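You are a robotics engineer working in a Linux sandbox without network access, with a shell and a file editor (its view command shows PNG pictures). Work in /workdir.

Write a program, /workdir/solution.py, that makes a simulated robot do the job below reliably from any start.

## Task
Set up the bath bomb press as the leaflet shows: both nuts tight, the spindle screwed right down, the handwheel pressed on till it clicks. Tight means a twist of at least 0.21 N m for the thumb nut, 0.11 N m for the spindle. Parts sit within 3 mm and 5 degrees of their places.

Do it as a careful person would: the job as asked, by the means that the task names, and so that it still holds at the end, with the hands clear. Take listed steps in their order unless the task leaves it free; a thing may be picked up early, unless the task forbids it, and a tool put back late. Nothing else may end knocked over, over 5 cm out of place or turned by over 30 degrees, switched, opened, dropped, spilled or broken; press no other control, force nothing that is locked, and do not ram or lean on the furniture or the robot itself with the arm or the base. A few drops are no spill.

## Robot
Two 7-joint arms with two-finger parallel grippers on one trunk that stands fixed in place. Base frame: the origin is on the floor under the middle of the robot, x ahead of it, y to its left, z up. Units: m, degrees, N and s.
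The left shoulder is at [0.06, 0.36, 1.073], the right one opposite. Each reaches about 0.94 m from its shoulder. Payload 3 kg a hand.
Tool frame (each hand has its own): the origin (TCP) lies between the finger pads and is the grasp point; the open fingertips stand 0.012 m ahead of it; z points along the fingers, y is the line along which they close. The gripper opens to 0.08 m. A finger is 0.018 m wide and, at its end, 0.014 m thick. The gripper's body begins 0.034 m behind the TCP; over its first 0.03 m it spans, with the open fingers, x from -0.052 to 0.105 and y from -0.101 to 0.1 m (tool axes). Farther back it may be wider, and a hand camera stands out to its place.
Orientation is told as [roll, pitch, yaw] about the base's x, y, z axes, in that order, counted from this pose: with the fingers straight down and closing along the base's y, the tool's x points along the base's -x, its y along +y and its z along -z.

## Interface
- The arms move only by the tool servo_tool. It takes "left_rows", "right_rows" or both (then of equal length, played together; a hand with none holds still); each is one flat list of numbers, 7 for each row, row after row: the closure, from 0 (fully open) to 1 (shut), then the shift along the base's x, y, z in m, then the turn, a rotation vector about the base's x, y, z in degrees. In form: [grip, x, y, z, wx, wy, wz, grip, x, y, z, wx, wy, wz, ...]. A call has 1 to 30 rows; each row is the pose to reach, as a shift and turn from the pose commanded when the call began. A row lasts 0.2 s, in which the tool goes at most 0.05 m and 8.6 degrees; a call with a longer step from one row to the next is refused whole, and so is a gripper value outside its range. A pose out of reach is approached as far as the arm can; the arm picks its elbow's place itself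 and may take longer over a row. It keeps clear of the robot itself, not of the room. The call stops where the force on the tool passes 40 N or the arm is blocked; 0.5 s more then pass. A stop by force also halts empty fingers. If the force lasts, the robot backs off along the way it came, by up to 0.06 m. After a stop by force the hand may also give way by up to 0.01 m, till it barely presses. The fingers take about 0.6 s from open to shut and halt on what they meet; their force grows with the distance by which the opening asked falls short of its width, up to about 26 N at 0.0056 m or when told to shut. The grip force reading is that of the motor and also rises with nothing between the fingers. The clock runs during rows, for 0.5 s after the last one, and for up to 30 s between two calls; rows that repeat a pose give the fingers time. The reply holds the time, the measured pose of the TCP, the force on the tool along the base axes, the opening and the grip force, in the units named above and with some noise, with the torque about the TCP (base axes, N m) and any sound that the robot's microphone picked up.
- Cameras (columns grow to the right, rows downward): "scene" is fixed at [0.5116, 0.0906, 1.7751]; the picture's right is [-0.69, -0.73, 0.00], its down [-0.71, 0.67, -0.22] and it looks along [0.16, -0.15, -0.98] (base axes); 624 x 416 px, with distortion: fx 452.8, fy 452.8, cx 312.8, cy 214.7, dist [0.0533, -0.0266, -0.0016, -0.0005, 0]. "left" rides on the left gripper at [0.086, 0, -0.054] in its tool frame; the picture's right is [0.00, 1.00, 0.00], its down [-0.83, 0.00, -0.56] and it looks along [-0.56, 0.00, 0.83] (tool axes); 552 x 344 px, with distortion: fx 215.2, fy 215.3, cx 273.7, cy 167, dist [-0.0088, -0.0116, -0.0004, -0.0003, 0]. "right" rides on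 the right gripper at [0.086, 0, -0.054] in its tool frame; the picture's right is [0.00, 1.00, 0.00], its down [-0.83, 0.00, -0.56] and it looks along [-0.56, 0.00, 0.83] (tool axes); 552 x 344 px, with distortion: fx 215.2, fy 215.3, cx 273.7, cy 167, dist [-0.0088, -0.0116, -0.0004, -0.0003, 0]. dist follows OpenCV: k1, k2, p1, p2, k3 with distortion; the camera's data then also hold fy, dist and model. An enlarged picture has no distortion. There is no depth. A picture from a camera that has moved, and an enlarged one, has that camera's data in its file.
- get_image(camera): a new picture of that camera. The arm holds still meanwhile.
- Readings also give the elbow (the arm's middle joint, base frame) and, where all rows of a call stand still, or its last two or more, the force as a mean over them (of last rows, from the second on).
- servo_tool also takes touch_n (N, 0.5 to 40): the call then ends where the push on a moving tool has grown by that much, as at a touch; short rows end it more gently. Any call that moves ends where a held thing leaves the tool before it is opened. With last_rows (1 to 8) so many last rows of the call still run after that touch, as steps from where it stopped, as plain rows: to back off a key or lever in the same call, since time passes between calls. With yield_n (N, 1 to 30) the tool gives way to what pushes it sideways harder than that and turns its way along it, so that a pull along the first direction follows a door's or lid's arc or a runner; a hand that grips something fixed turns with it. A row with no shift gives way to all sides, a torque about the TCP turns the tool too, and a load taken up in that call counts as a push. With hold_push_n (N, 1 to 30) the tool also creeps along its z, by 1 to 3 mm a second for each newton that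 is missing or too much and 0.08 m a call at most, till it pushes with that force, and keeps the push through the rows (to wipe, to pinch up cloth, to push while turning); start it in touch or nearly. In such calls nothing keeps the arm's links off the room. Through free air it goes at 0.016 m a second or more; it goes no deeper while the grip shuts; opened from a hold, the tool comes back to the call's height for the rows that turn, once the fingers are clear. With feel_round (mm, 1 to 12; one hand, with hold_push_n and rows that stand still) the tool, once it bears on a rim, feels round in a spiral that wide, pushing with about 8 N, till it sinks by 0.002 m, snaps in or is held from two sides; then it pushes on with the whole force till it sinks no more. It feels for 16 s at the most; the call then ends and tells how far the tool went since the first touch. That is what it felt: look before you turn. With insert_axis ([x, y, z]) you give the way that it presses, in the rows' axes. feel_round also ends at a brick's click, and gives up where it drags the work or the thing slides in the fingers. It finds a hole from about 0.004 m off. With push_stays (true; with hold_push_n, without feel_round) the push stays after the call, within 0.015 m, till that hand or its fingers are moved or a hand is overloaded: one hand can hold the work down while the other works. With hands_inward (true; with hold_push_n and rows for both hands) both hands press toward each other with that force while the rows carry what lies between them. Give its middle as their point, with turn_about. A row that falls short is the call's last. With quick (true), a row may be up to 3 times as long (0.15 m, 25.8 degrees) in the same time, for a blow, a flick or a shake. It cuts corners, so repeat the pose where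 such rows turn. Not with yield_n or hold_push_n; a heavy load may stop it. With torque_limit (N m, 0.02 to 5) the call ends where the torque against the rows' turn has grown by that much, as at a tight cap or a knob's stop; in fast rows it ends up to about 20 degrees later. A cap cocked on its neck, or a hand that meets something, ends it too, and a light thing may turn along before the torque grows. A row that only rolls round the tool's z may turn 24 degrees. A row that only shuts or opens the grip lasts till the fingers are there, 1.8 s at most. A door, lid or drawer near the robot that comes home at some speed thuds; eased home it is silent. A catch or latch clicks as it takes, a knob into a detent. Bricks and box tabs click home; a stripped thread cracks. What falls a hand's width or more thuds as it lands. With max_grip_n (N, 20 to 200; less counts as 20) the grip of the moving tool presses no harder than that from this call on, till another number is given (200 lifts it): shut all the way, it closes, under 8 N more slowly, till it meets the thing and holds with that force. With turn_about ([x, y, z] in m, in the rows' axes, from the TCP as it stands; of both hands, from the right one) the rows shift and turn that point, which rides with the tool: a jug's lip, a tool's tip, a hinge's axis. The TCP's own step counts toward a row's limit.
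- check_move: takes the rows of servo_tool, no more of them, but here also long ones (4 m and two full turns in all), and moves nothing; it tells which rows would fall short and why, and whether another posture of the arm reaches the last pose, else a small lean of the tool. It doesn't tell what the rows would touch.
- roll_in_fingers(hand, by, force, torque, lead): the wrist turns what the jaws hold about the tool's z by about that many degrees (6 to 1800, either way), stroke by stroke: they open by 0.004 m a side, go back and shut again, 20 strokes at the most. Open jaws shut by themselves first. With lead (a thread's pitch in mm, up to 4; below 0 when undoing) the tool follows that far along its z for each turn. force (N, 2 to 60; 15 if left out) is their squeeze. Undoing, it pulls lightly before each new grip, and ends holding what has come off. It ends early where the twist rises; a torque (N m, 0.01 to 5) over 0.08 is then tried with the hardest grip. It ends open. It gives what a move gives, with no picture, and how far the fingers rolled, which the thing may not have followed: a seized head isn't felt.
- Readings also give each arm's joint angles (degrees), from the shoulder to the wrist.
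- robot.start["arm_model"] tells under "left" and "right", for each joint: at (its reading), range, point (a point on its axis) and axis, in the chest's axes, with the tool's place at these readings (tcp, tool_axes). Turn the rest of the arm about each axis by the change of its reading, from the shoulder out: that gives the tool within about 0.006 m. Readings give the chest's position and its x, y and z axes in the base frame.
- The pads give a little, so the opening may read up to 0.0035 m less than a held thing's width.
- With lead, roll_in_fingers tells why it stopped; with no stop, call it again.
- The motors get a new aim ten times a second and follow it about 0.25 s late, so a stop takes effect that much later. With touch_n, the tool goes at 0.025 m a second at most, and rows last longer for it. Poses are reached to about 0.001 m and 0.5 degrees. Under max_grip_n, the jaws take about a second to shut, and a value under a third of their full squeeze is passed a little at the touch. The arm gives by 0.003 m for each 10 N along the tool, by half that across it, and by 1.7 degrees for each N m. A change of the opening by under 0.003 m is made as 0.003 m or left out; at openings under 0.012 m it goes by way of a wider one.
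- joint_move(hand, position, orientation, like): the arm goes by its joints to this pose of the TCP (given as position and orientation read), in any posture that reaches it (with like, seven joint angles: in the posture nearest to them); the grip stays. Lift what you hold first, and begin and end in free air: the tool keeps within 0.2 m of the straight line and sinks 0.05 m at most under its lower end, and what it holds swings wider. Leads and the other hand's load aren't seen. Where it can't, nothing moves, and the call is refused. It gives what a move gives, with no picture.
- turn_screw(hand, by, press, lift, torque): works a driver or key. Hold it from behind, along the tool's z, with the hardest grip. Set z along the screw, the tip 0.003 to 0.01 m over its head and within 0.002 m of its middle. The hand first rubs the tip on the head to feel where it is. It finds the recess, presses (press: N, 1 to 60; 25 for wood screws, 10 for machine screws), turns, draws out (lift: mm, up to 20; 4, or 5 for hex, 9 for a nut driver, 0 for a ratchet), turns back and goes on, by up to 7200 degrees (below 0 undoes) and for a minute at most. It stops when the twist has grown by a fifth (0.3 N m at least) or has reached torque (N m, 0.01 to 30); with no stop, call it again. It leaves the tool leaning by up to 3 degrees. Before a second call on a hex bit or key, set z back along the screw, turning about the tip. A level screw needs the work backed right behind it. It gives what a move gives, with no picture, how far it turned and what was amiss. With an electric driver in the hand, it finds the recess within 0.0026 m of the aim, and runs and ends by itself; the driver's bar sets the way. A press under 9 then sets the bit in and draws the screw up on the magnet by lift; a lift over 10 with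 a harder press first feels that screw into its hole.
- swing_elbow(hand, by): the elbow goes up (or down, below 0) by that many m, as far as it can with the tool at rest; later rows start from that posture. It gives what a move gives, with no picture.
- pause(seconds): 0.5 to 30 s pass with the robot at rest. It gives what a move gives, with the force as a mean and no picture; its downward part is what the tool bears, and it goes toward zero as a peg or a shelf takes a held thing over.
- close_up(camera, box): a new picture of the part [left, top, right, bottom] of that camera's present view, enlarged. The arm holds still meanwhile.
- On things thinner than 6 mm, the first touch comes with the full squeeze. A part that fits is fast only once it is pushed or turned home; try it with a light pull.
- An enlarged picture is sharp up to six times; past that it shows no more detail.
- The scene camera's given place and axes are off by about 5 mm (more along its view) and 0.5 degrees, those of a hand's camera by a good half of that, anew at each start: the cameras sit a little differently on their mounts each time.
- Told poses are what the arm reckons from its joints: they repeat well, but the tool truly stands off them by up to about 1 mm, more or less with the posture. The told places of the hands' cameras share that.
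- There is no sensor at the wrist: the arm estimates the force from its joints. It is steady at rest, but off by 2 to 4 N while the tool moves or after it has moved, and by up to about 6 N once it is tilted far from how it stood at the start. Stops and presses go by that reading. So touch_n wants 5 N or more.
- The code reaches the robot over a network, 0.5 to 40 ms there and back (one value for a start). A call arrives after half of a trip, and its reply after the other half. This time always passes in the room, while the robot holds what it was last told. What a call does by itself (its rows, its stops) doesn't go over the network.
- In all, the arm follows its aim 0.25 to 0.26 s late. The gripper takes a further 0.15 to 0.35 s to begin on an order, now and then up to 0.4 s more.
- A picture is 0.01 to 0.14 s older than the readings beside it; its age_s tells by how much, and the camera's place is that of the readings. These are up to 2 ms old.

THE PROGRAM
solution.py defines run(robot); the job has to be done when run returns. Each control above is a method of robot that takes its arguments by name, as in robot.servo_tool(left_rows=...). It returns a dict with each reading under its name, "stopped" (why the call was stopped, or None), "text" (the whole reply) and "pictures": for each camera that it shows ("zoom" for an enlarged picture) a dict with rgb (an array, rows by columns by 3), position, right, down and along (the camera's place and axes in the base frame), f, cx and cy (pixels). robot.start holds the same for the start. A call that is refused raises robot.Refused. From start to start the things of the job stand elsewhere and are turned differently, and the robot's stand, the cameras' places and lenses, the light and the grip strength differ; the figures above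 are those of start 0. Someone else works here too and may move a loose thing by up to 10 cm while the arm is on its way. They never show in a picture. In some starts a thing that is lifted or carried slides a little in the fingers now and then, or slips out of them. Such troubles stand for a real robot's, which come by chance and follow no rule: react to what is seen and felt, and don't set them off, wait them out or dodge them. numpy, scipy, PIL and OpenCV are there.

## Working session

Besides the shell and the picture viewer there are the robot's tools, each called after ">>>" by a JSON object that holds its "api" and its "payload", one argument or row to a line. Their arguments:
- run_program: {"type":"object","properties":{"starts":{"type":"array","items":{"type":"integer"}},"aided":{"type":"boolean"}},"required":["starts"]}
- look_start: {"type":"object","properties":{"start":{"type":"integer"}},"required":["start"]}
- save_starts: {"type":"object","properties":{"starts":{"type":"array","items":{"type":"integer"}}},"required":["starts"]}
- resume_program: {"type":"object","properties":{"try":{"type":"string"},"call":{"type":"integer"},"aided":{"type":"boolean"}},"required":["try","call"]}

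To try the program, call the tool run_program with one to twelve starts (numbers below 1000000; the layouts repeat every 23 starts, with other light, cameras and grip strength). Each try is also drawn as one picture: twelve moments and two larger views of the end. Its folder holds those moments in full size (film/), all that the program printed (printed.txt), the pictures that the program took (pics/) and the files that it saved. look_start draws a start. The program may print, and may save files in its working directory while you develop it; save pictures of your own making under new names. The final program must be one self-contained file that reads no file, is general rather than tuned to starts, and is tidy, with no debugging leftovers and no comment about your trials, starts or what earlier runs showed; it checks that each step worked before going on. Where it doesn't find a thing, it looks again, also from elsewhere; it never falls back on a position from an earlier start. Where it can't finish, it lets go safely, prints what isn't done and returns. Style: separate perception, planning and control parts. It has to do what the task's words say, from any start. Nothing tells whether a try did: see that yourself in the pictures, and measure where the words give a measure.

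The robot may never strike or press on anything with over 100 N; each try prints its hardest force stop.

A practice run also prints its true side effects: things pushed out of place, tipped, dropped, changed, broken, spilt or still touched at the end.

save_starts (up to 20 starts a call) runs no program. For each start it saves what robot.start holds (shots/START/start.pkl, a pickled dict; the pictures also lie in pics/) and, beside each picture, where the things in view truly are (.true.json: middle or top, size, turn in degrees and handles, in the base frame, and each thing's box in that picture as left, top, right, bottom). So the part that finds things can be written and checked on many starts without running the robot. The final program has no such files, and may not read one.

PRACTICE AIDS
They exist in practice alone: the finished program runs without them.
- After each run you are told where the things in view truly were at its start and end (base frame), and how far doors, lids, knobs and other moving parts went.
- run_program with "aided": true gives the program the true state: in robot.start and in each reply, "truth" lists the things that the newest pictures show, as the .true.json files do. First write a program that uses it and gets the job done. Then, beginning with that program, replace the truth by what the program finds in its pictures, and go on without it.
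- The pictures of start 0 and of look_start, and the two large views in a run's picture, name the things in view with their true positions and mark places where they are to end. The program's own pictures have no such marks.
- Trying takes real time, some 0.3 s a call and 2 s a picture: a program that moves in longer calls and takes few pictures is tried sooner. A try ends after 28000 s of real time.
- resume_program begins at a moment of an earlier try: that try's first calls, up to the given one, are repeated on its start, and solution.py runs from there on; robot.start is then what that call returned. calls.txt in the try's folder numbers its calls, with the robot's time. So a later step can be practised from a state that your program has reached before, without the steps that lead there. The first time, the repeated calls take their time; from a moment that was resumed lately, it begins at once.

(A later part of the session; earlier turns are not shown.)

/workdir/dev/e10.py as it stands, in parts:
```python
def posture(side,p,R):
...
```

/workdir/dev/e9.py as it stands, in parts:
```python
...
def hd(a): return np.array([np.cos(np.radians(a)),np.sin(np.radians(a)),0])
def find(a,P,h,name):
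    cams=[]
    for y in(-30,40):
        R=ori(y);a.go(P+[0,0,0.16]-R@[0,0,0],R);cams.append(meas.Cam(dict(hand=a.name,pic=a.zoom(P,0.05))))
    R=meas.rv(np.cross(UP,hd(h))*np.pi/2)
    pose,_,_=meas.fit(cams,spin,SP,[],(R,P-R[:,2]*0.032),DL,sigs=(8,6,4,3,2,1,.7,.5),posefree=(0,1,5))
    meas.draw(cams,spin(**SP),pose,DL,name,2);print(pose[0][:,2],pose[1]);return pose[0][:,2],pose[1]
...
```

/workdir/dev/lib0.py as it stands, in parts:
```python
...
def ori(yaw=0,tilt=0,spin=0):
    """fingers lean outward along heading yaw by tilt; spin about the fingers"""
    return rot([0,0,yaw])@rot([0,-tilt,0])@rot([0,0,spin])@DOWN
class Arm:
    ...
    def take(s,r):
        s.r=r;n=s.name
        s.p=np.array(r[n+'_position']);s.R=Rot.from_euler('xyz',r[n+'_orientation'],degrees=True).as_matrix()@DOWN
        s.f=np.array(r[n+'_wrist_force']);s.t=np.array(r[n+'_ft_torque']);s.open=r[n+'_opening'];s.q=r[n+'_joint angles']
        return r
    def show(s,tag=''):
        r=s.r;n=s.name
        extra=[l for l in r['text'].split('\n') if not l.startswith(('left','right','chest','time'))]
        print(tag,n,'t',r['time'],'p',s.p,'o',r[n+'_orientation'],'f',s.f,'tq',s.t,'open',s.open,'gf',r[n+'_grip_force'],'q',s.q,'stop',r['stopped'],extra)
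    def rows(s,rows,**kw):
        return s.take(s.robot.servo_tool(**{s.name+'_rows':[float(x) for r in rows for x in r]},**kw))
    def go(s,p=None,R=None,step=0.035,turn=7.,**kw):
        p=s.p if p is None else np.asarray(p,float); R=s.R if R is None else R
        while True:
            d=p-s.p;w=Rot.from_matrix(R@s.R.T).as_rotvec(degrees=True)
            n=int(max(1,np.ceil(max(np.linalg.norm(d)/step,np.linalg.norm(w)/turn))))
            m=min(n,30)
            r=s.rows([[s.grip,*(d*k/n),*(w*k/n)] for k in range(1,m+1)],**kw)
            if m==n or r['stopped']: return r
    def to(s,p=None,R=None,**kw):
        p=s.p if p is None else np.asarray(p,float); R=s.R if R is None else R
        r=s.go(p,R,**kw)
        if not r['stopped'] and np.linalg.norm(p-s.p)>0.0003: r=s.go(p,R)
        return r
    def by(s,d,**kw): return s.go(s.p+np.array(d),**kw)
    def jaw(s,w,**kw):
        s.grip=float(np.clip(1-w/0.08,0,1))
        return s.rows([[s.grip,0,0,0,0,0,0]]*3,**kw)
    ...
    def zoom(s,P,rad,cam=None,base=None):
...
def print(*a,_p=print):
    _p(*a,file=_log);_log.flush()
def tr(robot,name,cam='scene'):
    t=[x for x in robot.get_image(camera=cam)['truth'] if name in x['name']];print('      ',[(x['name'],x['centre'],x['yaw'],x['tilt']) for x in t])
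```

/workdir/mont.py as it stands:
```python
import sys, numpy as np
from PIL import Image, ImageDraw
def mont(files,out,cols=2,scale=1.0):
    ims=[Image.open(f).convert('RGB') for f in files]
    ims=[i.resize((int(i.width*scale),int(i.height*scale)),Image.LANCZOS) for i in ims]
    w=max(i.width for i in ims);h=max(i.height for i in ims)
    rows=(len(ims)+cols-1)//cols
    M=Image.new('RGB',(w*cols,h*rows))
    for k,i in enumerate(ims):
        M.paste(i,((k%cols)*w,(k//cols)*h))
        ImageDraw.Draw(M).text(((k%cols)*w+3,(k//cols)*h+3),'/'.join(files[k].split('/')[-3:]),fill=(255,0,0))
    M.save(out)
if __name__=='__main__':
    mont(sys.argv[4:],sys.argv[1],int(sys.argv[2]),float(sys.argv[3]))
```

View /tmp/m.png

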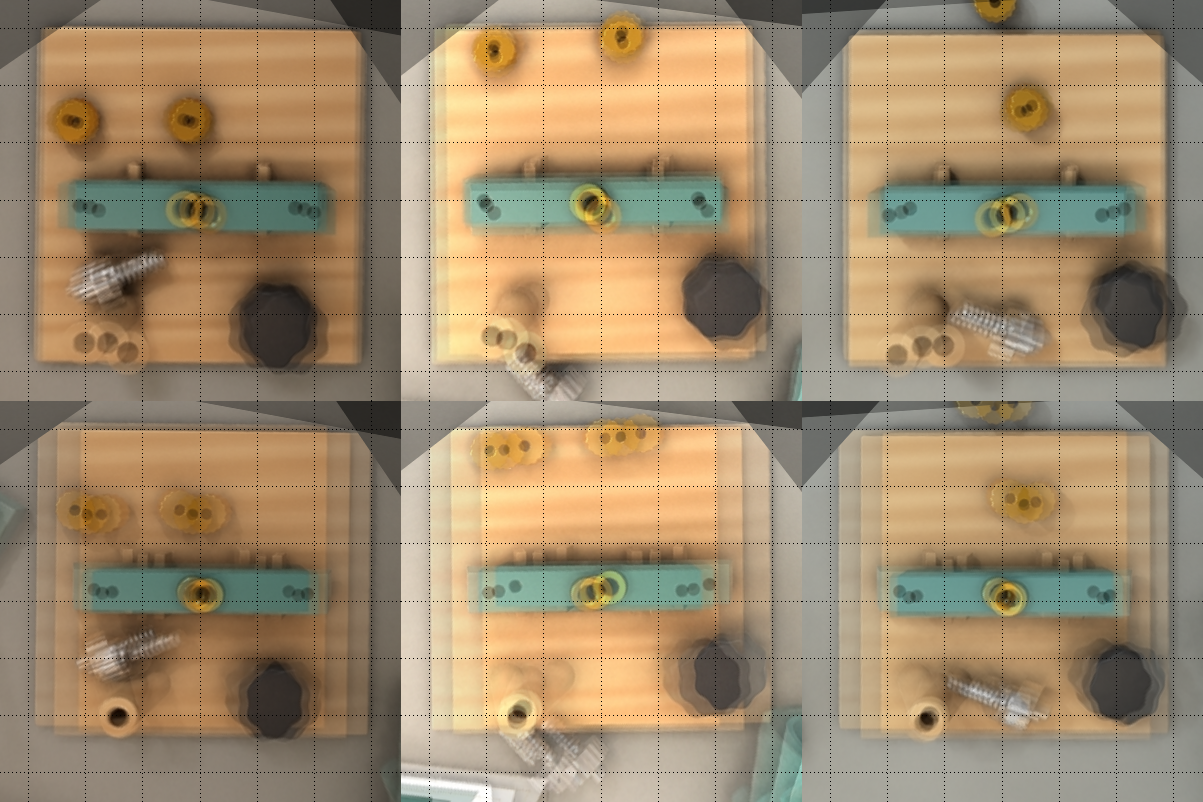

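View /workdir/runs/012_start9/f1.png

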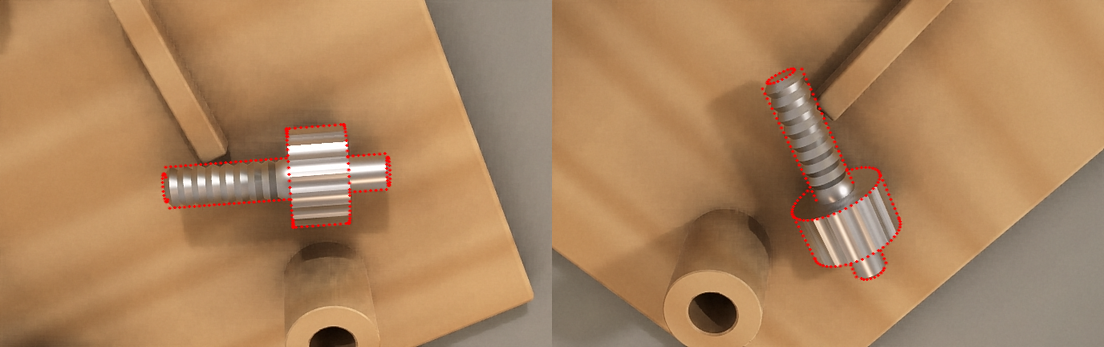

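```bash
cd /workdir/dev; python - <<'E'
import os;os.chdir('/tmp')
exec(open('/workdir/dev/lib0.py').read().split('_log=')[0]);exec(open('/workdir/dev/e10.py').read())
P=np.array([0.7187,-0.0005,0.94])
for t in (52,70,90):
  for sp in (0,180):
    print(t,sp,[(d,posture(-1,P,ori(d,t,sp))[1:]) for d in (-60,-25,0,26,60,80,110)].__repr__().replace('np.float64','').replace('array','').replace('  ',' '))
E
```

```text
52 0 [(-60, ((0.683), ([ 52., 81., 117.]))), (-25, ((0.604), ([ 72., 46., 112.]))), (0, ((0.586), ([ 91., 22., 109.]))), (26, ((0.645), ([16., 8., 18.]))), (60, ((0.585), ([ -89.,  25., -110.]))), (80, ((0.601), ([ -74.,  44., -112.]))), (110, ((0.664), ([ -55.,  73., -116.])))]
52 180 [(-60, ((0.683), ([ 52., 81., -63.]))), (-25, ((0.604), ([ 72., 46., -68.]))), (0, ((0.586), ([ 91., 22., -71.]))), (26, ((0.645), ([ 16.,  8., -162.]))), (60, ((0.585), ([-89., 25., 70.]))), (80, ((0.601), ([-74., 44., 68.]))), (110, ((0.664), ([-55., 73., 64.])))]
70 0 [(-60, ((0.694), ([ 66., 92., 121.]))), (-25, ((0.6), ([ 93., 57., 129.]))), (0, ((0.575), ([123., 36., 141.]))), (26, ((0.586), ([174., 22., 175.]))), (60, ((0.575), ([-119.,  39., -139.]))), (80, ((0.596), ([ -95.,  55., -130.]))), (110, ((0.671), ([ -70.,  84., -123.])))]
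70 180 [(-60, ((0.694), ([ 66., 92., -59.]))), (-25, ((0.6), ([ 93., 57., -51.]))), (0, ((0.575), ([123., 36., -39.]))), (26, ((0.586), ([174., 22., -5.]))), (60, ((0.575), ([-119.,  39.,  41.]))), (80, ((0.596), ([-95., 55., 50.]))), (110, ((0.671), ([-70., 84., 57.])))]
90 0 [(-60, ((0.706), ([ 82., 104., 120.]))), (-25, ((0.601), ([108., 75., 141.]))), (0, ((0.558), ([138., 60., 156.]))), (26, ((0.545), ([176., 53., 178.]))), (60, ((0.561), ([-134.,  62., -154.]))), (80, ((0.596), ([-110.,  73., -142.]))), (110, ((0.682), ([ -85.,  96., -126.])))]
90 180 [(-60, ((0.706), ([ 82., 104., -60.]))), (-25, ((0.601), ([108., 75., -39.]))), (0, ((0.558), ([138., 60., -24.]))), (26, ((0.545), ([176., 53., -2.]))), (60, ((0.561), ([-134.,  62.,  26.]))), (80, ((0.596), ([-110.,  73.,  38.]))), (110, ((0.682), ([-85., 96., 54.])))]
```

```bash
cd /workdir/dev; python - <<'E'
s=open('e9.py').read().split('def run')[0]
s+='''
def run(robot):
    robot.start=robot.pause(seconds=0.5)
    L=Arm(robot,'left');Rr=Arm(robot,'right')
    def up(): Rr.take(robot.swing_elbow(hand='right',by=0.3))
    L.to([0.5,0.3,1.05],ori());Rr.grip=1-0.0425/0.08
    Rr.by([0,0,0.08]);Rr.jaw(0.022)
    ax=hd(63.9);t=np.array([0.7862,-0.2509,0.764]);g=t+ax*0.026+[0,0,0.008];R=ori(63.9)
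    Rr.go([g[0],g[1],0.99]);Rr.to(g+[0,0,0.05],R);up();Rr.go(g,R,step=0.005,touch_n=8);Rr.show('at');Rr.jaw(0);Rr.show('grip')
    if Rr.open<0.005: return
    Rr.by([0,0,0.07]);Rr.zoom(Rr.p,0.05);g2=np.array([0.675,-0.335,0.772]);Rr.go(g2+[0,0,0.07],ori(-85));up();Rr.to(g2+[0,0,0.01]);Rr.go(g2-[0,0,0.003],step=0.003,touch_n=6);Rr.show('laid')
    Rr.jaw(0.03);Rr.by([0,0,0.1]);tr(robot,'spindle','right')
    ax,t=find(Rr,g2+hd(-85)*0.006-[0,0,0.008],-85,'f2.png')
    h=np.degrees(np.arctan2(ax[1],ax[0]));g=t+ax*0.044;R=ori(h+180,38,180)
    Rr.jaw(0.045);Rr.go(g+[0,0,0.12],ori(h));Rr.go(g+[0,0,0.1],R);up();Rr.to(g+[0,0,0.03],R);Rr.go(g+[0,0,0.002],R,step=0.005,touch_n=8);Rr.jaw(0);Rr.show('grip')
    if Rr.open<0.005: return
    Rr.by([0,0,0.05],step=0.01);Rr.zoom(Rr.p,0.05);tr(robot,'spindle','right')
    Rr.go([0.7,-0.25,1.0],ori(-85));Rr.go(None,ori(75));up();Rr.show('turned')
    R=ori(75,52);Rr.go([0.72,-0.1,1.0],R);up();Rr.show('tilted');Rr.zoom(Rr.p-[0,0,0.01],0.05);tr(robot,'spindle','right')
    Rr.to(C+[0,0,0.152+0.044+0.014],R);Rr.zoom(Rr.p-[0,0,0.03],0.05);tr(robot,'spindle','right');Rr.show('over')
    L.go([0.66,0.17,1.0],ori(-60,30));L.zoom(C+[0,0,0.17],0.04);tr(robot,'spindle','left')
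'''
open('e11.py','w').write(s)
E
cat lib0.py e11.py > ../solution.py
```

```text
(no output)
```

>>> {"api": "resume_program", "payload": {
  "try": "008_start9",
  "call": 127,
  "aided": true
}}

```text
start 9: the program ran to its end; ended at 405 s after 57 calls; force stops 0; side effects: press spindle is still touched; picture: runs/014_start9/film.png
truly, at the start (base frame, m): press stand middle [0.719, -0.001, 0.822], turned -64.0 degrees; pink mold cup middle [0.643, 0.24, 0.766], turned 81.0 degrees; mold sleeve middle [0.688, 0.426, 0.769], turned -8.0 degrees; purple plunger middle [0.872, 0.156, 0.782], turned -22.0 degrees; crossbar middle [0.76, -0.279, 0.768], turned -94.0 degrees; thumb nut middle [0.71, -0.189, 0.757], turned 46.0 degrees; thumb nut middle [0.704, -0.268, 0.757], turned -84.0 degrees; spindle middle [0.812, -0.228, 0.764], turned -117.0 degrees; black handwheel middle [0.837, -0.339, 0.763], turned -94.0 degrees; parts board middle [0.755, 0.276, 0.745], turned -87.0 degrees; parts board middle [0.76, -0.279, 0.765], turned -94.0 degrees
truly, at the end (base frame, m): press stand middle [0.719, -0.001, 0.822], turned -64.0 degrees; mold sleeve middle [0.719, -0.001, 0.789], turned -9.0 degrees; purple plunger middle [0.719, -0.001, 0.823], turned -20.0 degrees; crossbar middle [0.719, -0.001, 0.883], turned -64.0 degrees; thumb nut middle [0.751, -0.066, 0.894], turned -75.0 degrees; thumb nut middle [0.704, -0.268, 0.757], turned -84.0 degrees; spindle middle [0.719, 0.003, 0.939], turned -161.0 degrees; black handwheel middle [0.837, -0.339, 0.763], turned -94.0 degrees; parts board middle [0.755, 0.276, 0.745], turned -87.0 degrees; parts board middle [0.76, -0.279, 0.765], turned -94.0 degrees; bath bomb press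 leaflet middle [1.052, -0.024, 0.873], turned -83.0 degrees
rms 0.54 t [ 0.673  -0.3081  0.764 ] axis [ 0.087 -0.996  0.   ] yaw 4.98 {'rt': 5.8, 'r': 13.8, 'z0': 36.0, 'z1': 52.0, 'rp': 5.0, 'H': 64.0, 're': 4.0}
```

```bash
cd /workdir; ./last 200; d=runs/$(ls runs | sort -n | tail -1); tail -1 $d/calls.txt; python mont.py /tmp/m.png 3 0.8 $(ls $d/pics/*zoom.png | tail -7)
```

```text
014_start9
at right t 353.8 p [ 0.798  -0.2276  0.7734] o [0.1, 0.0, 64.0] f [-0.7 -0.8 -1.6] tq [ 0.29 -0.06  0.14] open 0.0214 gf 0.0 q [3.6, 59.9, 9.4, 70.2, -10.4, 50.8, -49.0] stop stopped in row 11 (right 
grip right t 355.3 p [ 0.7981 -0.2277  0.7735] o [0.1, 0.0, 64.0] f [ 0.3 -1.2 -1.7] tq [ 0.3  -0.08  0.11] open 0.0104 gf 39.9 q [3.6, 59.9, 9.4, 70.2, -10.4, 50.8, -49.0] stop None []
laid right t 365.2 p [ 0.675  -0.3344  0.7737] o [-0.4, 0.0, -84.9] f [-0.3  0.8 -0.7] tq [ 0.2   0.03 -0.09] open 0.0103 gf 40.4 q [17.9, 40.0, -15.3, 110.1, 18.2, 32.7, 75.4] stop stopped in row 5 (
       [('spindle', [0.676, -0.34, 0.764], 5.0, 90)]
[ 8.68075068e-02 -9.96225103e-01  1.11022302e-16] [ 0.67300279 -0.30805573  0.764     ]
grip right t 386.2 p [ 0.6776 -0.3522  0.7665] o [0.0, 38.0, -84.7] f [-0.5  0.1 -1.3] tq [ 0.22 -0.26 -0.21] open 0.027 gf 40.0 q [-4.0, 45.4, -3.9, 99.6, 49.8, 56.9, 41.4] stop None []
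       [('spindle', [0.676, -0.34, 0.814], 5.0, 90)]
turned right t 396.0 p [ 0.7003 -0.2506  1.    ] o [0.0, -0.3, 75.3] f [-1.3 -0.2 -2.6] tq [ 0.17 -0.19 -0.06] open 0.027 gf 39.8 q [5.1, 21.2, 5.1, 100.5, -1.8, 58.2, -64.5] stop None []
tilted right t 399.1 p [ 0.7203 -0.0997  1.0002] o [0.4, -51.7, 74.7] f [ 0.7  0.4 -1.5] tq [ 0.03 -0.08 -0.11] open 0.027 gf 40.0 q [-8.5, 27.4, 27.2, 104.2, 58.1, 38.5, -105.1] stop None []
       [('spindle', [0.721, -0.096, 0.989], -161.0, 0)]
       [('spindle', [0.718, 0.003, 0.939], -161.0, 0)]
over right t 401.3 p [ 7.174e-01 -1.000e-04  9.497e-01] o [0.1, -52.4, 75.0] f [-0.1 -0.6 -1.1] tq [ 0.31 -0.14 -0.18] open 0.027 gf 40.1 q [0.1, 37.8, 29.8, 97.8, 59.0, 27.6, -104.7] stop None []
       [('spindle', [0.719, 0.003, 0.939], -161.0, 0)]
184 404.7 s get_image
```

View /tmp/m.png

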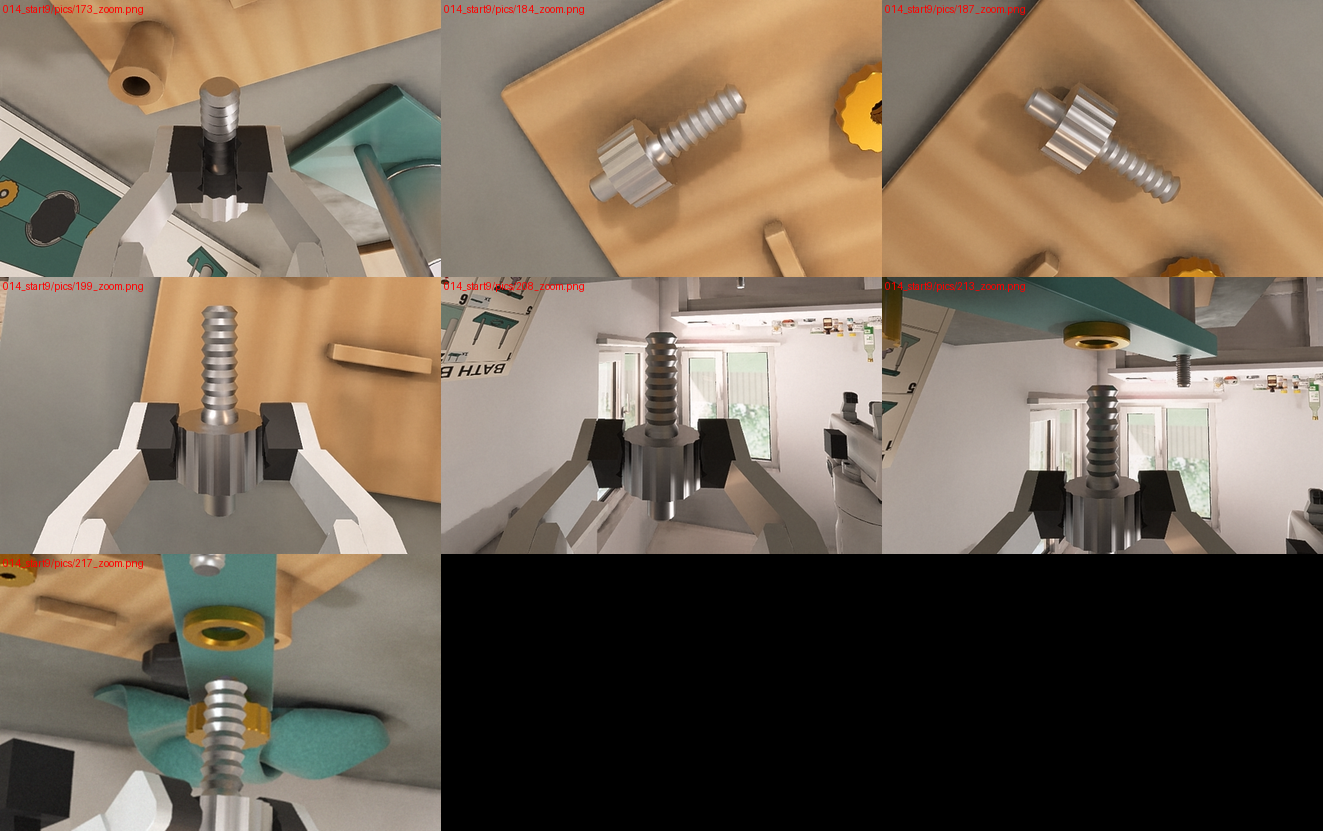

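```bash
cd /workdir/dev; cat > e12.py <<'E'
C=np.array([0.7187,-0.0005,0.74]);YA=-63.76
def run(robot):
    robot.start=robot.pause(seconds=0.5)
    L=Arm(robot,'left');Rr=Arm(robot,'right');Rr.grip=1
    def up(): Rr.take(robot.swing_elbow(hand='right',by=0.3))
    def look(): L.zoom(C+[0,0,0.16],0.05);tr(robot,'spindle','left')
    Rr.to(Rr.p+[0,-0.003,-0.01]);look()
    Rr.go(Rr.p-[0,0,0.03],step=0.003,touch_n=7);Rr.show('down');look()
    Rr.jaw(0.045);look()
    Rr.go(Rr.p-Rr.R[:,2]*0.05+[0,0,0.02],step=0.015);look()
    Rr.go(C+[0,0,0.27],ori(28));up()
    t=[x for x in robot.get_image(camera='left')['truth'] if 'spindle' in x['name']][0]
    g=np.array([C[0],C[1],t['centre'][2]+0.012+0.006])
    Rr.to(g+[0,0,0.03],ori(28));Rr.to(g,step=0.006);Rr.show('at')
    for k in range(12):
        Rr.take(robot.roll_in_fingers(hand='right',by=360,force=15,torque=0.25,lead=3));Rr.show('roll');look()
        if 'twist' in Rr.r['text']: break
    print(Rr.r['text'])
E
cat lib0.py e12.py > ../solution.py
```

```text
(no output)
```

>>> {"api": "resume_program", "payload": {
  "try": "014_start9",
  "call": 184,
  "aided": true
}}

```text
start 9: the program ran to its end; ended at 604 s after 48 calls; force stops 0; side effects: none; picture: runs/015_start9/film.png
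truly, at the start (base frame, m): press stand middle [0.719, -0.001, 0.822], turned -64.0 degrees; pink mold cup middle [0.643, 0.24, 0.766], turned 81.0 degrees; mold sleeve middle [0.688, 0.426, 0.769], turned -8.0 degrees; purple plunger middle [0.872, 0.156, 0.782], turned -22.0 degrees; crossbar middle [0.76, -0.279, 0.768], turned -94.0 degrees; thumb nut middle [0.71, -0.189, 0.757], turned 46.0 degrees; thumb nut middle [0.704, -0.268, 0.757], turned -84.0 degrees; spindle middle [0.812, -0.228, 0.764], turned -117.0 degrees; black handwheel middle [0.837, -0.339, 0.763], turned -94.0 degrees; parts board middle [0.755, 0.276, 0.745], turned -87.0 degrees; parts board middle [0.76, -0.279, 0.765], turned -94.0 degrees
truly, at the end (base frame, m): press stand middle [0.719, -0.001, 0.822], turned -64.0 degrees; mold sleeve middle [0.719, -0.001, 0.789], turned -9.0 degrees; purple plunger middle [0.719, -0.001, 0.823], turned -20.0 degrees; crossbar middle [0.719, -0.001, 0.883], turned -64.0 degrees; thumb nut middle [0.751, -0.066, 0.894], turned -75.0 degrees; thumb nut middle [0.704, -0.268, 0.757], turned -84.0 degrees; spindle middle [0.719, -0.001, 0.892], turned -160.0 degrees; black handwheel middle [0.837, -0.339, 0.763], turned -94.0 degrees; parts board middle [0.755, 0.276, 0.745], turned -87.0 degrees; parts board middle [0.76, -0.279, 0.765], turned -94.0 degrees; bath bomb press leaflet middle [1.052, -0.024, 0.873], turned -83.0 degrees
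```

```bash
cd /workdir; ./last 520 | sed 's/ q \[[^]]*\]//'; d=runs/$(ls runs | sort -n | tail -1); tail -1 $d/calls.txt; python mont.py /tmp/m.png 4 0.6 $(ls $d/pics/*zoom.png | tail -12)
```

```text
015_start9
       [('spindle', [0.72, 0.0, 0.929], -161.0, 0)]
down right t 408.7 p [ 0.719  -0.0034  0.9315] o [0.1, -52.3, 75.0] f [ 0.2 -0.3 -2.1] tq [ 0.   -0.1  -0.04] open 0.027 gf 39.5 stop stopped in row 5 (right hand): the force on the tool changed by as much as was asked; the commanded pose now lies on the row's line, as far along as the tool got ["stopped in row 5 (right hand): the force on the tool changed by as much as was asked; the commanded pose now lies on the row's line, as far along as the tool got"]
       [('spindle', [0.72, 0.0, 0.921], -161.0, 0)]
       [('spindle', [0.719, -0.001, 0.902], -161.0, 0)]
       [('spindle', [0.719, -0.001, 0.902], -161.0, 0)]
at right t 418.7 p [ 7.185e-01 -5.000e-04  9.198e-01] o [0.0, 0.1, 27.9] f [-0.2 -0.7  0.3] tq [0.39 0.01 0.01] open 0.045 gf 0.0 stop None []
roll right t 448.5 p [ 0.7189 -0.0014  0.9184] o [0.0, 0.2, 27.9] f [ 1.7 -1.2 -0.6] tq [ 0.21  0.11 -0.14] open 0.0423 gf 0.1 stop None ['fingers rolled: 360.0', 'strokes: 4']
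       [('spindle', [0.719, -0.001, 0.901], -162.0, 0)]
roll right t 478.0 p [ 0.7192 -0.001   0.9174] o [0.4, -0.1, 27.8] f [-0.9 -0.3 -1.3] tq [ 0.21 -0.22 -0.12] open 0.0423 gf 0.1 stop None ['fingers rolled: 360.0', 'strokes: 4']
       [('spindle', [0.719, -0.001, 0.899], -163.0, 0)]
roll right t 507.5 p [ 0.7188 -0.0012  0.9151] o [0.9, 0.1, 27.4] f [ 0.9 -0.4 -1.9] tq [ 0.34 -0.04  0.02] open 0.0423 gf 0.0 stop None ['fingers rolled: 360.0', 'strokes: 4']
       [('spindle', [0.719, -0.001, 0.897], -164.0, 0)]
roll right t 536.5 p [ 7.196e-01 -7.000e-04  9.139e-01] o [1.3, 0.3, 27.3] f [-0.2 -1.4 -2.4] tq [ 0.05 -0.1   0.05] open 0.0423 gf 0.0 stop None ['fingers rolled: 360.0', 'strokes: 4']
       [('spindle', [0.719, -0.001, 0.895], -164.0, 0)]
roll right t 566.1 p [ 0.7199 -0.001   0.912 ] o [2.2, 0.5, 27.0] f [ 0.4 -1.1  0. ] tq [ 0.3  -0.07 -0.13] open 0.0425 gf 0.1 stop None ['fingers rolled: 360.0', 'strokes: 4']
       [('spindle', [0.719, -0.001, 0.894], -165.0, 0)]
roll right t 603.7 p [7.194e-01 1.000e-04 9.105e-01] o [1.2, -1.6, 84.8] f [-0.2  0.4 -0.6] tq [ 0.11 -0.11 -0.05] open 0.0427 gf 0.1 stop the twist at the wrist rose to the torque asked for ['fingers rolled: 316.0', 'strokes: 5', 'stopped: the twist at the wrist rose to the torque asked for']
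       [('spindle', [0.719, -0.001, 0.892], -160.0, 0)]
time: 603.7
left_position: [0.6595, 0.1717, 1.0]
left_orientation: [0.3, -29.9, -60.1]
left_wrist_force: [-1.4, 0.1, -1.1]
left_mean force: [-1.43, 0.07, -1.16]
left_ft_torque: [-0.18, -0.21, 0.12]
left_opening: 0.0796
left_grip_force: 0.1
left_joint angles: [35.8, 12.1, -21.3, 120.5, 47.0, 34.5, -80.6]
left_elbow: [0.1919, 0.3012, 1.3661]
right_position: [0.7194, 0.0001, 0.9105]
right_orientation: [1.2, -1.6, 84.8]
right_wrist_force: [-0.2, 0.4, -0.6]
right_mean force: [-0.06, 0.63, -0.49]
right_ft_torque: [0.11, -0.11, -0.05]
right_opening: 0.0427
right_grip_force: 0.1
right_joint angles: [16.1, 48.4, 17.8, 71.4, -12.7, 62.4, -50.6]
right_elbow: [0.33, -0.256, 1.224]
chest position: [0.0001, -0.0001, 1.0729]
chest axes: [[1.0, 0.0, 0.0], [0.0, 1.0, 0.0], [0.0, 0.0, 1.0]]
fingers rolled: 316.0
strokes: 5
stopped: the twist at the wrist rose to the torque asked for
232 603.8 s get_image
```

View /tmp/m.png

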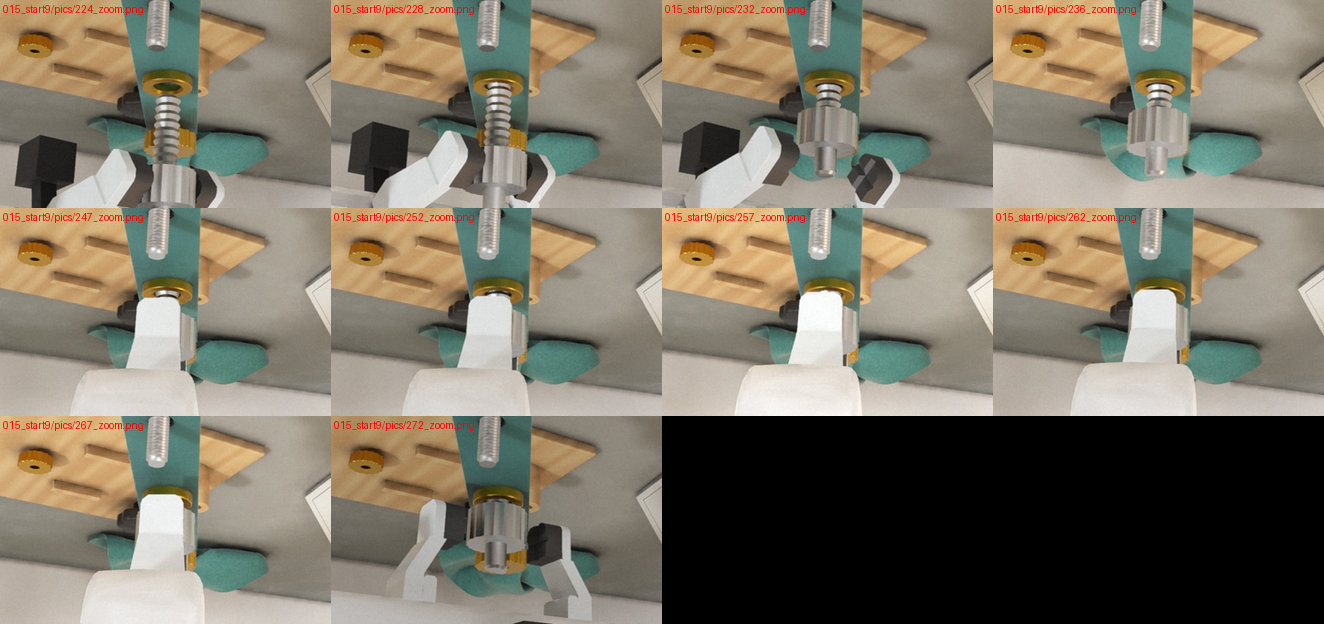

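```bash
cd /workdir/dev; cat > e13.py <<'E'
C=np.array([0.7187,-0.0005,0.74]);YA=-63.76
def run(robot):
    robot.start=robot.pause(seconds=0.5)
    L=Arm(robot,'left');Rr=Arm(robot,'right');Rr.grip=1-0.0427/0.08
    def up(): Rr.take(robot.swing_elbow(hand='right',by=0.3))
    def look(n='spindle'): L.zoom(C+[0,0,0.17],0.05);tr(robot,n,'left')
    for tq in (0.25,0.3,0.35):
        Rr.to([C[0],C[1],0.911],ori(60))
        Rr.take(robot.roll_in_fingers(hand='right',by=90,force=15,torque=tq,lead=1.75));Rr.show('roll');look()
    Rr.by([0,0,0.07]);Rr.jaw(0.075)
    g=np.array([0.837,-0.339,0.774])
    Rr.go(g+[0,0,0.2],ori(0));up();Rr.to(g+[0,0,0.05]);Rr.zoom(g,0.045);Rr.to(g,step=0.008);Rr.jaw(0);Rr.show('grip');Rr.by([0,0,0.05],step=0.01);Rr.zoom(Rr.p,0.045)
    Rr.go([0.80,-0.3,0.99]);Rr.go(C+[0,0,0.25],ori(28));up();Rr.to([C[0],C[1],0.924+0.024+0.006]);look('wheel');Rr.zoom(Rr.p-[0,0,0.02],0.045)
    t=[x for x in robot.get_image(camera='left')['truth'] if 'wheel' in x['name']][0]
    Rr.to(Rr.p+[C[0]-t['centre'][0],C[1]-t['centre'][1],0]);look('wheel')
    Rr.go(Rr.p-[0,0,0.022],step=0.002,touch_n=7);Rr.show('down');look('wheel')
    for k in range(9):
        r=Rr.rows([[1,0,0,-0.001,0,0,0],[1,0,0,-0.0015,0,0,0],[1,0,0,-0.0015,0,0,0]]);Rr.show('press');tr(robot,'wheel','left')
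        if r['stopped'] or Rr.f[2]>32: break
    print(Rr.r);look('wheel')
    Rr.jaw(0.075);Rr.by([0,0,0.05]);look('wheel')
E
cat lib0.py e13.py > ../solution.py
```

```text
(no output)
```

>>> {"api": "resume_program", "payload": {
  "try": "015_start9",
  "call": 232,
  "aided": true
}}

```text
start 9: the program ran to its end; ended at 691 s after 79 calls; force stops 0; side effects: none; picture: runs/016_start9/film.png
truly, at the start (base frame, m): press stand middle [0.719, -0.001, 0.822], turned -64.0 degrees; pink mold cup middle [0.643, 0.24, 0.766], turned 81.0 degrees; mold sleeve middle [0.688, 0.426, 0.769], turned -8.0 degrees; purple plunger middle [0.872, 0.156, 0.782], turned -22.0 degrees; crossbar middle [0.76, -0.279, 0.768], turned -94.0 degrees; thumb nut middle [0.71, -0.189, 0.757], turned 46.0 degrees; thumb nut middle [0.704, -0.268, 0.757], turned -84.0 degrees; spindle middle [0.812, -0.228, 0.764], turned -117.0 degrees; black handwheel middle [0.837, -0.339, 0.763], turned -94.0 degrees; parts board middle [0.755, 0.276, 0.745], turned -87.0 degrees; parts board middle [0.76, -0.279, 0.765], turned -94.0 degrees
truly, at the end (base frame, m): press stand middle [0.719, -0.001, 0.822], turned -64.0 degrees; mold sleeve middle [0.719, -0.001, 0.789], turned -9.0 degrees; purple plunger middle [0.719, -0.001, 0.823], turned -20.0 degrees; crossbar middle [0.719, -0.001, 0.883], turned -64.0 degrees; thumb nut middle [0.75, -0.066, 0.894], turned -75.0 degrees; thumb nut middle [0.704, -0.268, 0.757], turned -84.0 degrees; spindle middle [0.719, -0.001, 0.892], turned -162.0 degrees; black handwheel middle [0.72, 0.0, 0.927], turned -66.0 degrees; parts board middle [0.755, 0.276, 0.745], turned -87.0 degrees; bath bomb press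 leaflet middle [1.052, -0.024, 0.873], turned -83.0 degrees; parts board middle [0.76, -0.279, 0.765], turned -94.0 degrees
```

```bash
cd /workdir; ./last 330 | sed 's/ q \[[^]]*\]//'; d=runs/$(ls runs | sort -n | tail -1); tail -1 $d/calls.txt; python mont.py /tmp/m.png 3 0.75 $(ls $d/pics/*zoom.png | tail -8)
```

```text
016_start9
roll right t 619.7 p [ 0.7186 -0.0016  0.9116] o [0.0, -0.1, 50.3] f [ 0.9  0.5 -2.4] tq [ 0.16 -0.06 -0.05] open 0.0425 gf 0.1 stop the twist at the wrist rose to the torque asked for ['fingers rolled: 2.0', 'strokes: 2', 'stopped: the twist at the wrist rose to the torque asked for
       [('spindle', [0.719, -0.001, 0.892], -157.0, 0)]
roll right t 634.4 p [ 0.7192 -0.0012  0.9107] o [0.1, 0.2, 49.6] f [ 0.1 -0.2 -0.9] tq [ 0.04 -0.03  0.08] open 0.0425 gf 0.2 stop the twist at the wrist rose to the torque asked for ['fingers rolled: 2.0', 'strokes: 2', 'stopped: the twist at the wrist rose to the torque asked for'
       [('spindle', [0.719, -0.001, 0.892], -158.0, 0)]
roll right t 650.6 p [ 0.719  -0.0014  0.911 ] o [0.0, -0.1, 48.9] f [-0.6  0.6 -1.6] tq [ 0.07 -0.2   0.  ] open 0.0425 gf 0.0 stop the twist at the wrist rose to the torque asked for ['fingers rolled: 32.0', 'strokes: 2', 'stopped: the twist at the wrist rose to the torque asked fo
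       [('spindle', [0.719, -0.001, 0.892], -162.0, 0)]
grip right t 663.8 p [ 0.8377 -0.3388  0.7744] o [0.1, 0.1, 0.1] f [ 1.3 -0.3 -1. ] tq [ 0.2   0.02 -0.11] open 0.0527 gf 40.1 stop None []
       [('black handwheel', [0.718, 0.0, 0.943], -66.0, 0)]
       [('black handwheel', [0.72, 0.0, 0.943], -66.0, 0)]
down right t 676.8 p [ 7.199e-01 -5.000e-04  9.378e-01] o [-0.2, 0.1, 27.8] f [-0.9 -0.7 -0.3] tq [ 0.2  -0.23 -0.07] open 0.0527 gf 40.6 stop stopped in row 12 (right hand): the force on the tool changed by as much as was asked; the commanded pose now lies on the row's line, as far alo
       [('black handwheel', [0.72, 0.0, 0.927], -66.0, 0)]
press right t 678.0 p [ 7.199e-01 -5.000e-04  9.377e-01] o [-0.1, 0.0, 27.8] f [-1.5 -0.9  2.9] tq [ 0.21 -0.22 -0.05] open 0.0527 gf 40.0 stop None []
       [('black handwheel', [0.72, 0.0, 0.927], -66.0, 0)]
press right t 679.2 p [ 7.199e-01 -5.000e-04  9.377e-01] o [-0.1, 0.0, 27.8] f [-1.8 -1.1  4.5] tq [ 0.19 -0.2  -0.05] open 0.0527 gf 39.9 stop None []
       [('black handwheel', [0.72, 0.0, 0.927], -66.0, 0)]
press right t 680.3 p [ 7.199e-01 -5.000e-04  9.377e-01] o [-0.1, 0.0, 27.8] f [-2.3 -1.4  6.1] tq [ 0.2  -0.18 -0.06] open 0.0527 gf 39.9 stop None []
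       [('black handwheel', [0.72, 0.0, 0.927], -66.0, 0)]
press right t 681.5 p [ 7.200e-01 -5.000e-04  9.376e-01] o [-0.1, 0.0, 27.8] f [-3.4 -2.   9.2] tq [ 0.17 -0.15 -0.05] open 0.0527 gf 39.7 stop None []
       [('black handwheel', [0.72, 0.0, 0.927], -66.0, 0)]
press right t 682.6 p [ 7.200e-01 -4.000e-04  9.376e-01] o [-0.1, 0.0, 27.8] f [-4.  -2.4 10.7] tq [ 0.18 -0.14 -0.05] open 0.0527 gf 39.7 stop None []
       [('black handwheel', [0.72, 0.0, 0.927], -66.0, 0)]
press right t 683.8 p [ 7.200e-01 -4.000e-04  9.375e-01] o [-0.2, -0.1, 27.8] f [-5.1 -3.1 13.7] tq [ 0.16 -0.12 -0.03] open 0.0527 gf 40.2 stop None []
       [('black handwheel', [0.72, 0.0, 0.927], -66.0, 0)]
press right t 684.9 p [ 7.200e-01 -4.000e-04  9.375e-01] o [-0.2, -0.1, 27.8] f [-5.6 -3.6 15.4] tq [ 0.15 -0.12 -0.06] open 0.0527 gf 40.3 stop None []
       [('black handwheel', [0.72, 0.0, 0.927], -66.0, 0)]
press right t 686.1 p [ 7.200e-01 -4.000e-04  9.374e-01] o [-0.2, -0.2, 27.8] f [-7.  -4.1 18.5] tq [ 0.14 -0.11 -0.05] open 0.0527 gf 40.2 stop None []
       [('black handwheel', [0.72, 0.0, 0.927], -66.0, 0)]
press right t 687.2 p [ 7.201e-01 -4.000e-04  9.374e-01] o [-0.2, -0.2, 27.8] f [-7.4 -4.5 20. ] tq [ 0.12 -0.11 -0.05] open 0.0527 gf 39.6 stop None []
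       [('black handwheel', [0.72, 0.0, 0.926], -66.0, 0)]
{'stopped': None, 'text': "time: 687.2\nleft_position: [0.6591, 0.1716, 1.0005]\nleft_orientation: [0.4, -30.0, -60.1]\nleft_wrist_force: [-0.8, 0.4, -1.0]\nleft_ft_torque: [-0.31, -0.11, 0.11]\nleft_opening: 0.0796\nleft_grip_force: 0.0\nleft_joint angles: [35.7, 12.1, -21.2, 120.5, 47.0, 34.5, -80.6]\nleft_elbow: [0.1919, 0.30
       [('black handwheel', [0.72, 0.0, 0.926], -66.0, 0)]
       [('black handwheel', [0.72, 0.0, 0.927], -66.0, 0)]
311 690.5 s get_image
```

View /tmp/m.png

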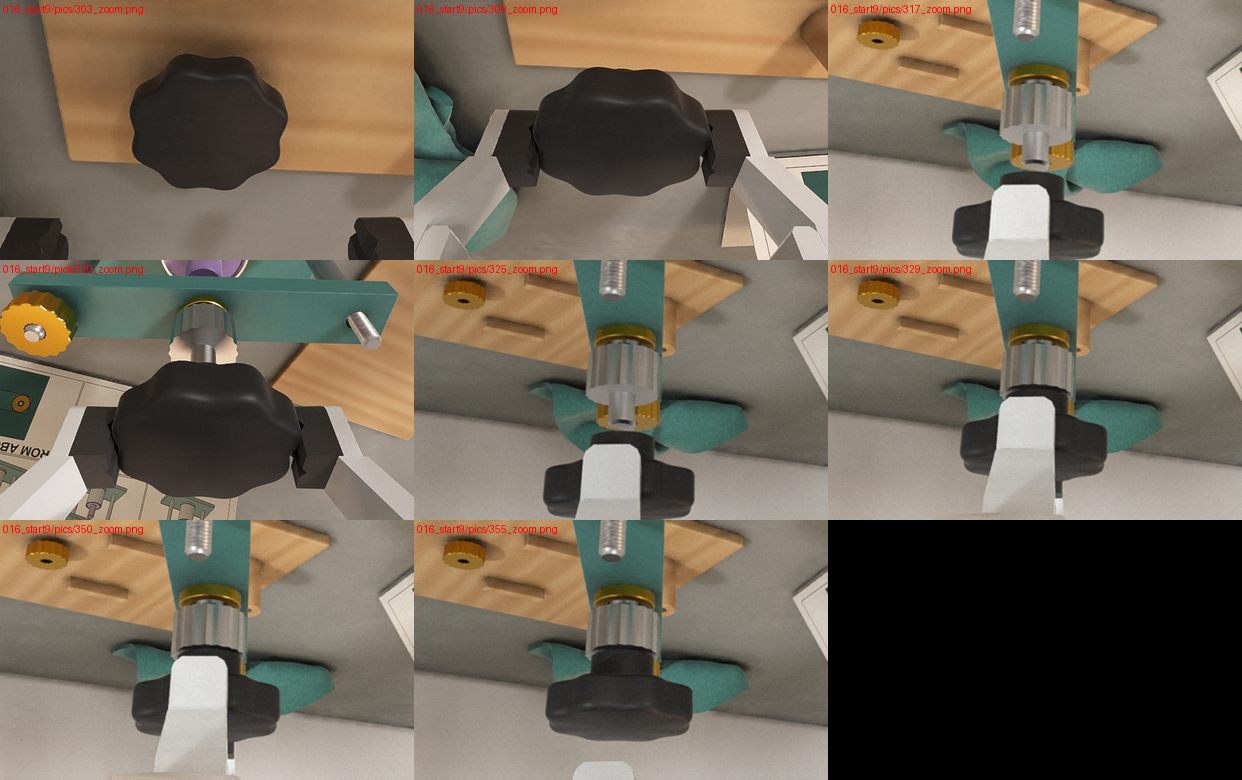

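```bash
cd /workdir/dev; sed -n '272,311p' ../runs/016_start9/calls.txt | tr '\n' ';'; cat > e14.py <<'E'
C=np.array([0.7187,-0.0005,0.74]);YA=-63.76
def run(robot):
    robot.start=robot.pause(seconds=0.5)
    L=Arm(robot,'left');Rr=Arm(robot,'right');Rr.grip=1
    def look(n='spindle'): L.zoom(C+[0,0,0.17],0.04);tr(robot,n,'left')
    Rr.show('begin')
    for f in (15,22,26,30):
        r=Rr.rows([[1,0,0,0,0,0,0]]*15,hold_push_n=f);Rr.show('press %d'%f);look('wheel');print([k for k in r if not k.startswith(('left','right'))])
    Rr.jaw(0.075);Rr.show();Rr.by([0,0,0.05]);look('wheel')
E
cat lib0.py e14.py > ../solution.py
```

```text
272 672.0 s close_up;273 672.1 s get_image;274 672.1 s get_image;275 672.1 s close_up;276 672.2 s get_image;277 672.9 s servo_tool;278 673.6 s servo_tool;279 673.6 s get_image;280 673.7 s close_up;281 673.7 s get_image;282 676.8 s servo_tool;283 676.9 s get_image;284 676.9 s close_up;285 676.9 s get_image;286 678.0 s servo_tool;287 678.0 s get_image;288 679.2 s servo_tool;289 679.2 s get_image;290 680.3 s servo_tool;291 680.4 s get_image;292 681.5 s servo_tool;293 681.5 s get_image;294 682.6 s servo_tool;295 682.6 s get_image;296 683.8 s servo_tool;297 683.8 s get_image;298 684.9 s servo_tool;299 685.0 s get_image;300 686.1 s servo_tool;301 686.1 s get_image;302 687.2 s servo_tool;303 687.2 s get_image;304 687.3 s get_image;305 687.3 s close_up;306 687.3 s get_image;307 689.5 s servo_tool;308 690.4 s servo_tool;309 690.4 s get_image;310 690.5 s close_up;311 690.5 s get_image;
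```

>>> {"api": "resume_program", "payload": {
  "try": "016_start9",
  "call": 285,
  "aided": true
}}

```text
start 9: the program ran to its end; ended at 696 s after 22 calls; force stops 0; side effects: none; picture: runs/017_start9/film.png
truly, at the start (base frame, m): press stand middle [0.719, -0.001, 0.822], turned -64.0 degrees; pink mold cup middle [0.643, 0.24, 0.766], turned 81.0 degrees; mold sleeve middle [0.688, 0.426, 0.769], turned -8.0 degrees; purple plunger middle [0.872, 0.156, 0.782], turned -22.0 degrees; crossbar middle [0.76, -0.279, 0.768], turned -94.0 degrees; thumb nut middle [0.71, -0.189, 0.757], turned 46.0 degrees; thumb nut middle [0.704, -0.268, 0.757], turned -84.0 degrees; spindle middle [0.812, -0.228, 0.764], turned -117.0 degrees; black handwheel middle [0.837, -0.339, 0.763], turned -94.0 degrees; parts board middle [0.755, 0.276, 0.745], turned -87.0 degrees; parts board middle [0.76, -0.279, 0.765], turned -94.0 degrees
truly, at the end (base frame, m): press stand middle [0.719, -0.001, 0.822], turned -64.0 degrees; mold sleeve middle [0.719, -0.001, 0.789], turned -9.0 degrees; purple plunger middle [0.719, -0.001, 0.823], turned -20.0 degrees; crossbar middle [0.719, -0.001, 0.883], turned -64.0 degrees; thumb nut middle [0.751, -0.066, 0.894], turned -75.0 degrees; thumb nut middle [0.704, -0.268, 0.757], turned -84.0 degrees; spindle middle [0.719, -0.001, 0.892], turned -162.0 degrees; black handwheel middle [0.719, -0.001, 0.926], turned -66.0 degrees; parts board middle [0.755, 0.276, 0.745], turned -87.0 degrees; bath bomb press leaflet middle [1.052, -0.024, 0.873], turned -83.0 degrees; parts board middle [0.76, -0.279, 0.765], turned -94.0 degrees
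```

```bash
cd /workdir; ./last 430 | sed 's/ q \[[^]]*\]//'; d=runs/$(ls runs | sort -n | tail -1); tail -1 $d/calls.txt; python mont.py /tmp/m.png 3 0.75 $(ls $d/pics/*zoom.png | tail -5)
```

```text
017_start9
begin right t 677.9 p [ 7.198e-01 -7.000e-04  9.377e-01] o [-0.2, 0.1, 27.8] f [-0.9 -0.7 -0.3] tq [ 0.21 -0.23 -0.05] open 0.0527 gf 39.7 stop None []
press 15 right t 681.5 p [ 7.200e-01 -6.000e-04  9.374e-01] o [-0.2, -0.1, 27.8] f [-5.7 -3.6 15.2] tq [ 0.16 -0.09 -0.06] open 0.0527 gf 40.1 stop None []
       [('black handwheel', [0.72, 0.0, 0.927], -66.0, 0)]
['stopped', 'text', 'time', 'chest position', 'chest axes', 'truth', 'pictures']
press 22 right t 685.1 p [ 7.195e-01 -8.000e-04  9.366e-01] o [-0.1, -0.3, 27.8] f [-6.9 -4.2 22.1] tq [ 0.16  0.17 -0.16] open 0.0527 gf 39.7 stop None ['heard: snap']
       [('black handwheel', [0.719, -0.001, 0.926], -66.0, 0)]
['stopped', 'text', 'time', 'chest position', 'chest axes', 'heard', 'truth', 'pictures']
press 26 right t 688.7 p [ 7.195e-01 -8.000e-04  9.366e-01] o [-0.1, -0.4, 27.8] f [-8.4 -5.3 25.3] tq [ 0.19  0.13 -0.16] open 0.0527 gf 40.1 stop None []
       [('black handwheel', [0.719, -0.001, 0.926], -66.0, 0)]
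['stopped', 'text', 'time', 'chest position', 'chest axes', 'truth', 'pictures']
press 30 right t 692.3 p [ 7.196e-01 -8.000e-04  9.366e-01] o [-0.1, -0.5, 27.8] f [-10.2  -6.4  30. ] tq [ 0.19  0.16 -0.15] open 0.0527 gf 39.4 stop None []
       [('black handwheel', [0.719, -0.001, 0.926], -66.0, 0)]
['stopped', 'text', 'time', 'chest position', 'chest axes', 'truth', 'pictures']
 right t 694.7 p [ 7.195e-01 -8.000e-04  9.366e-01] o [0.0, -0.6, 27.8] f [ 0.2  0.2 -0.3] tq [ 0.16 -0.03 -0.15] open 0.0747 gf 0.1 stop None []
       [('black handwheel', [0.719, -0.001, 0.926], -66.0, 0)]
307 695.7 s get_image
```

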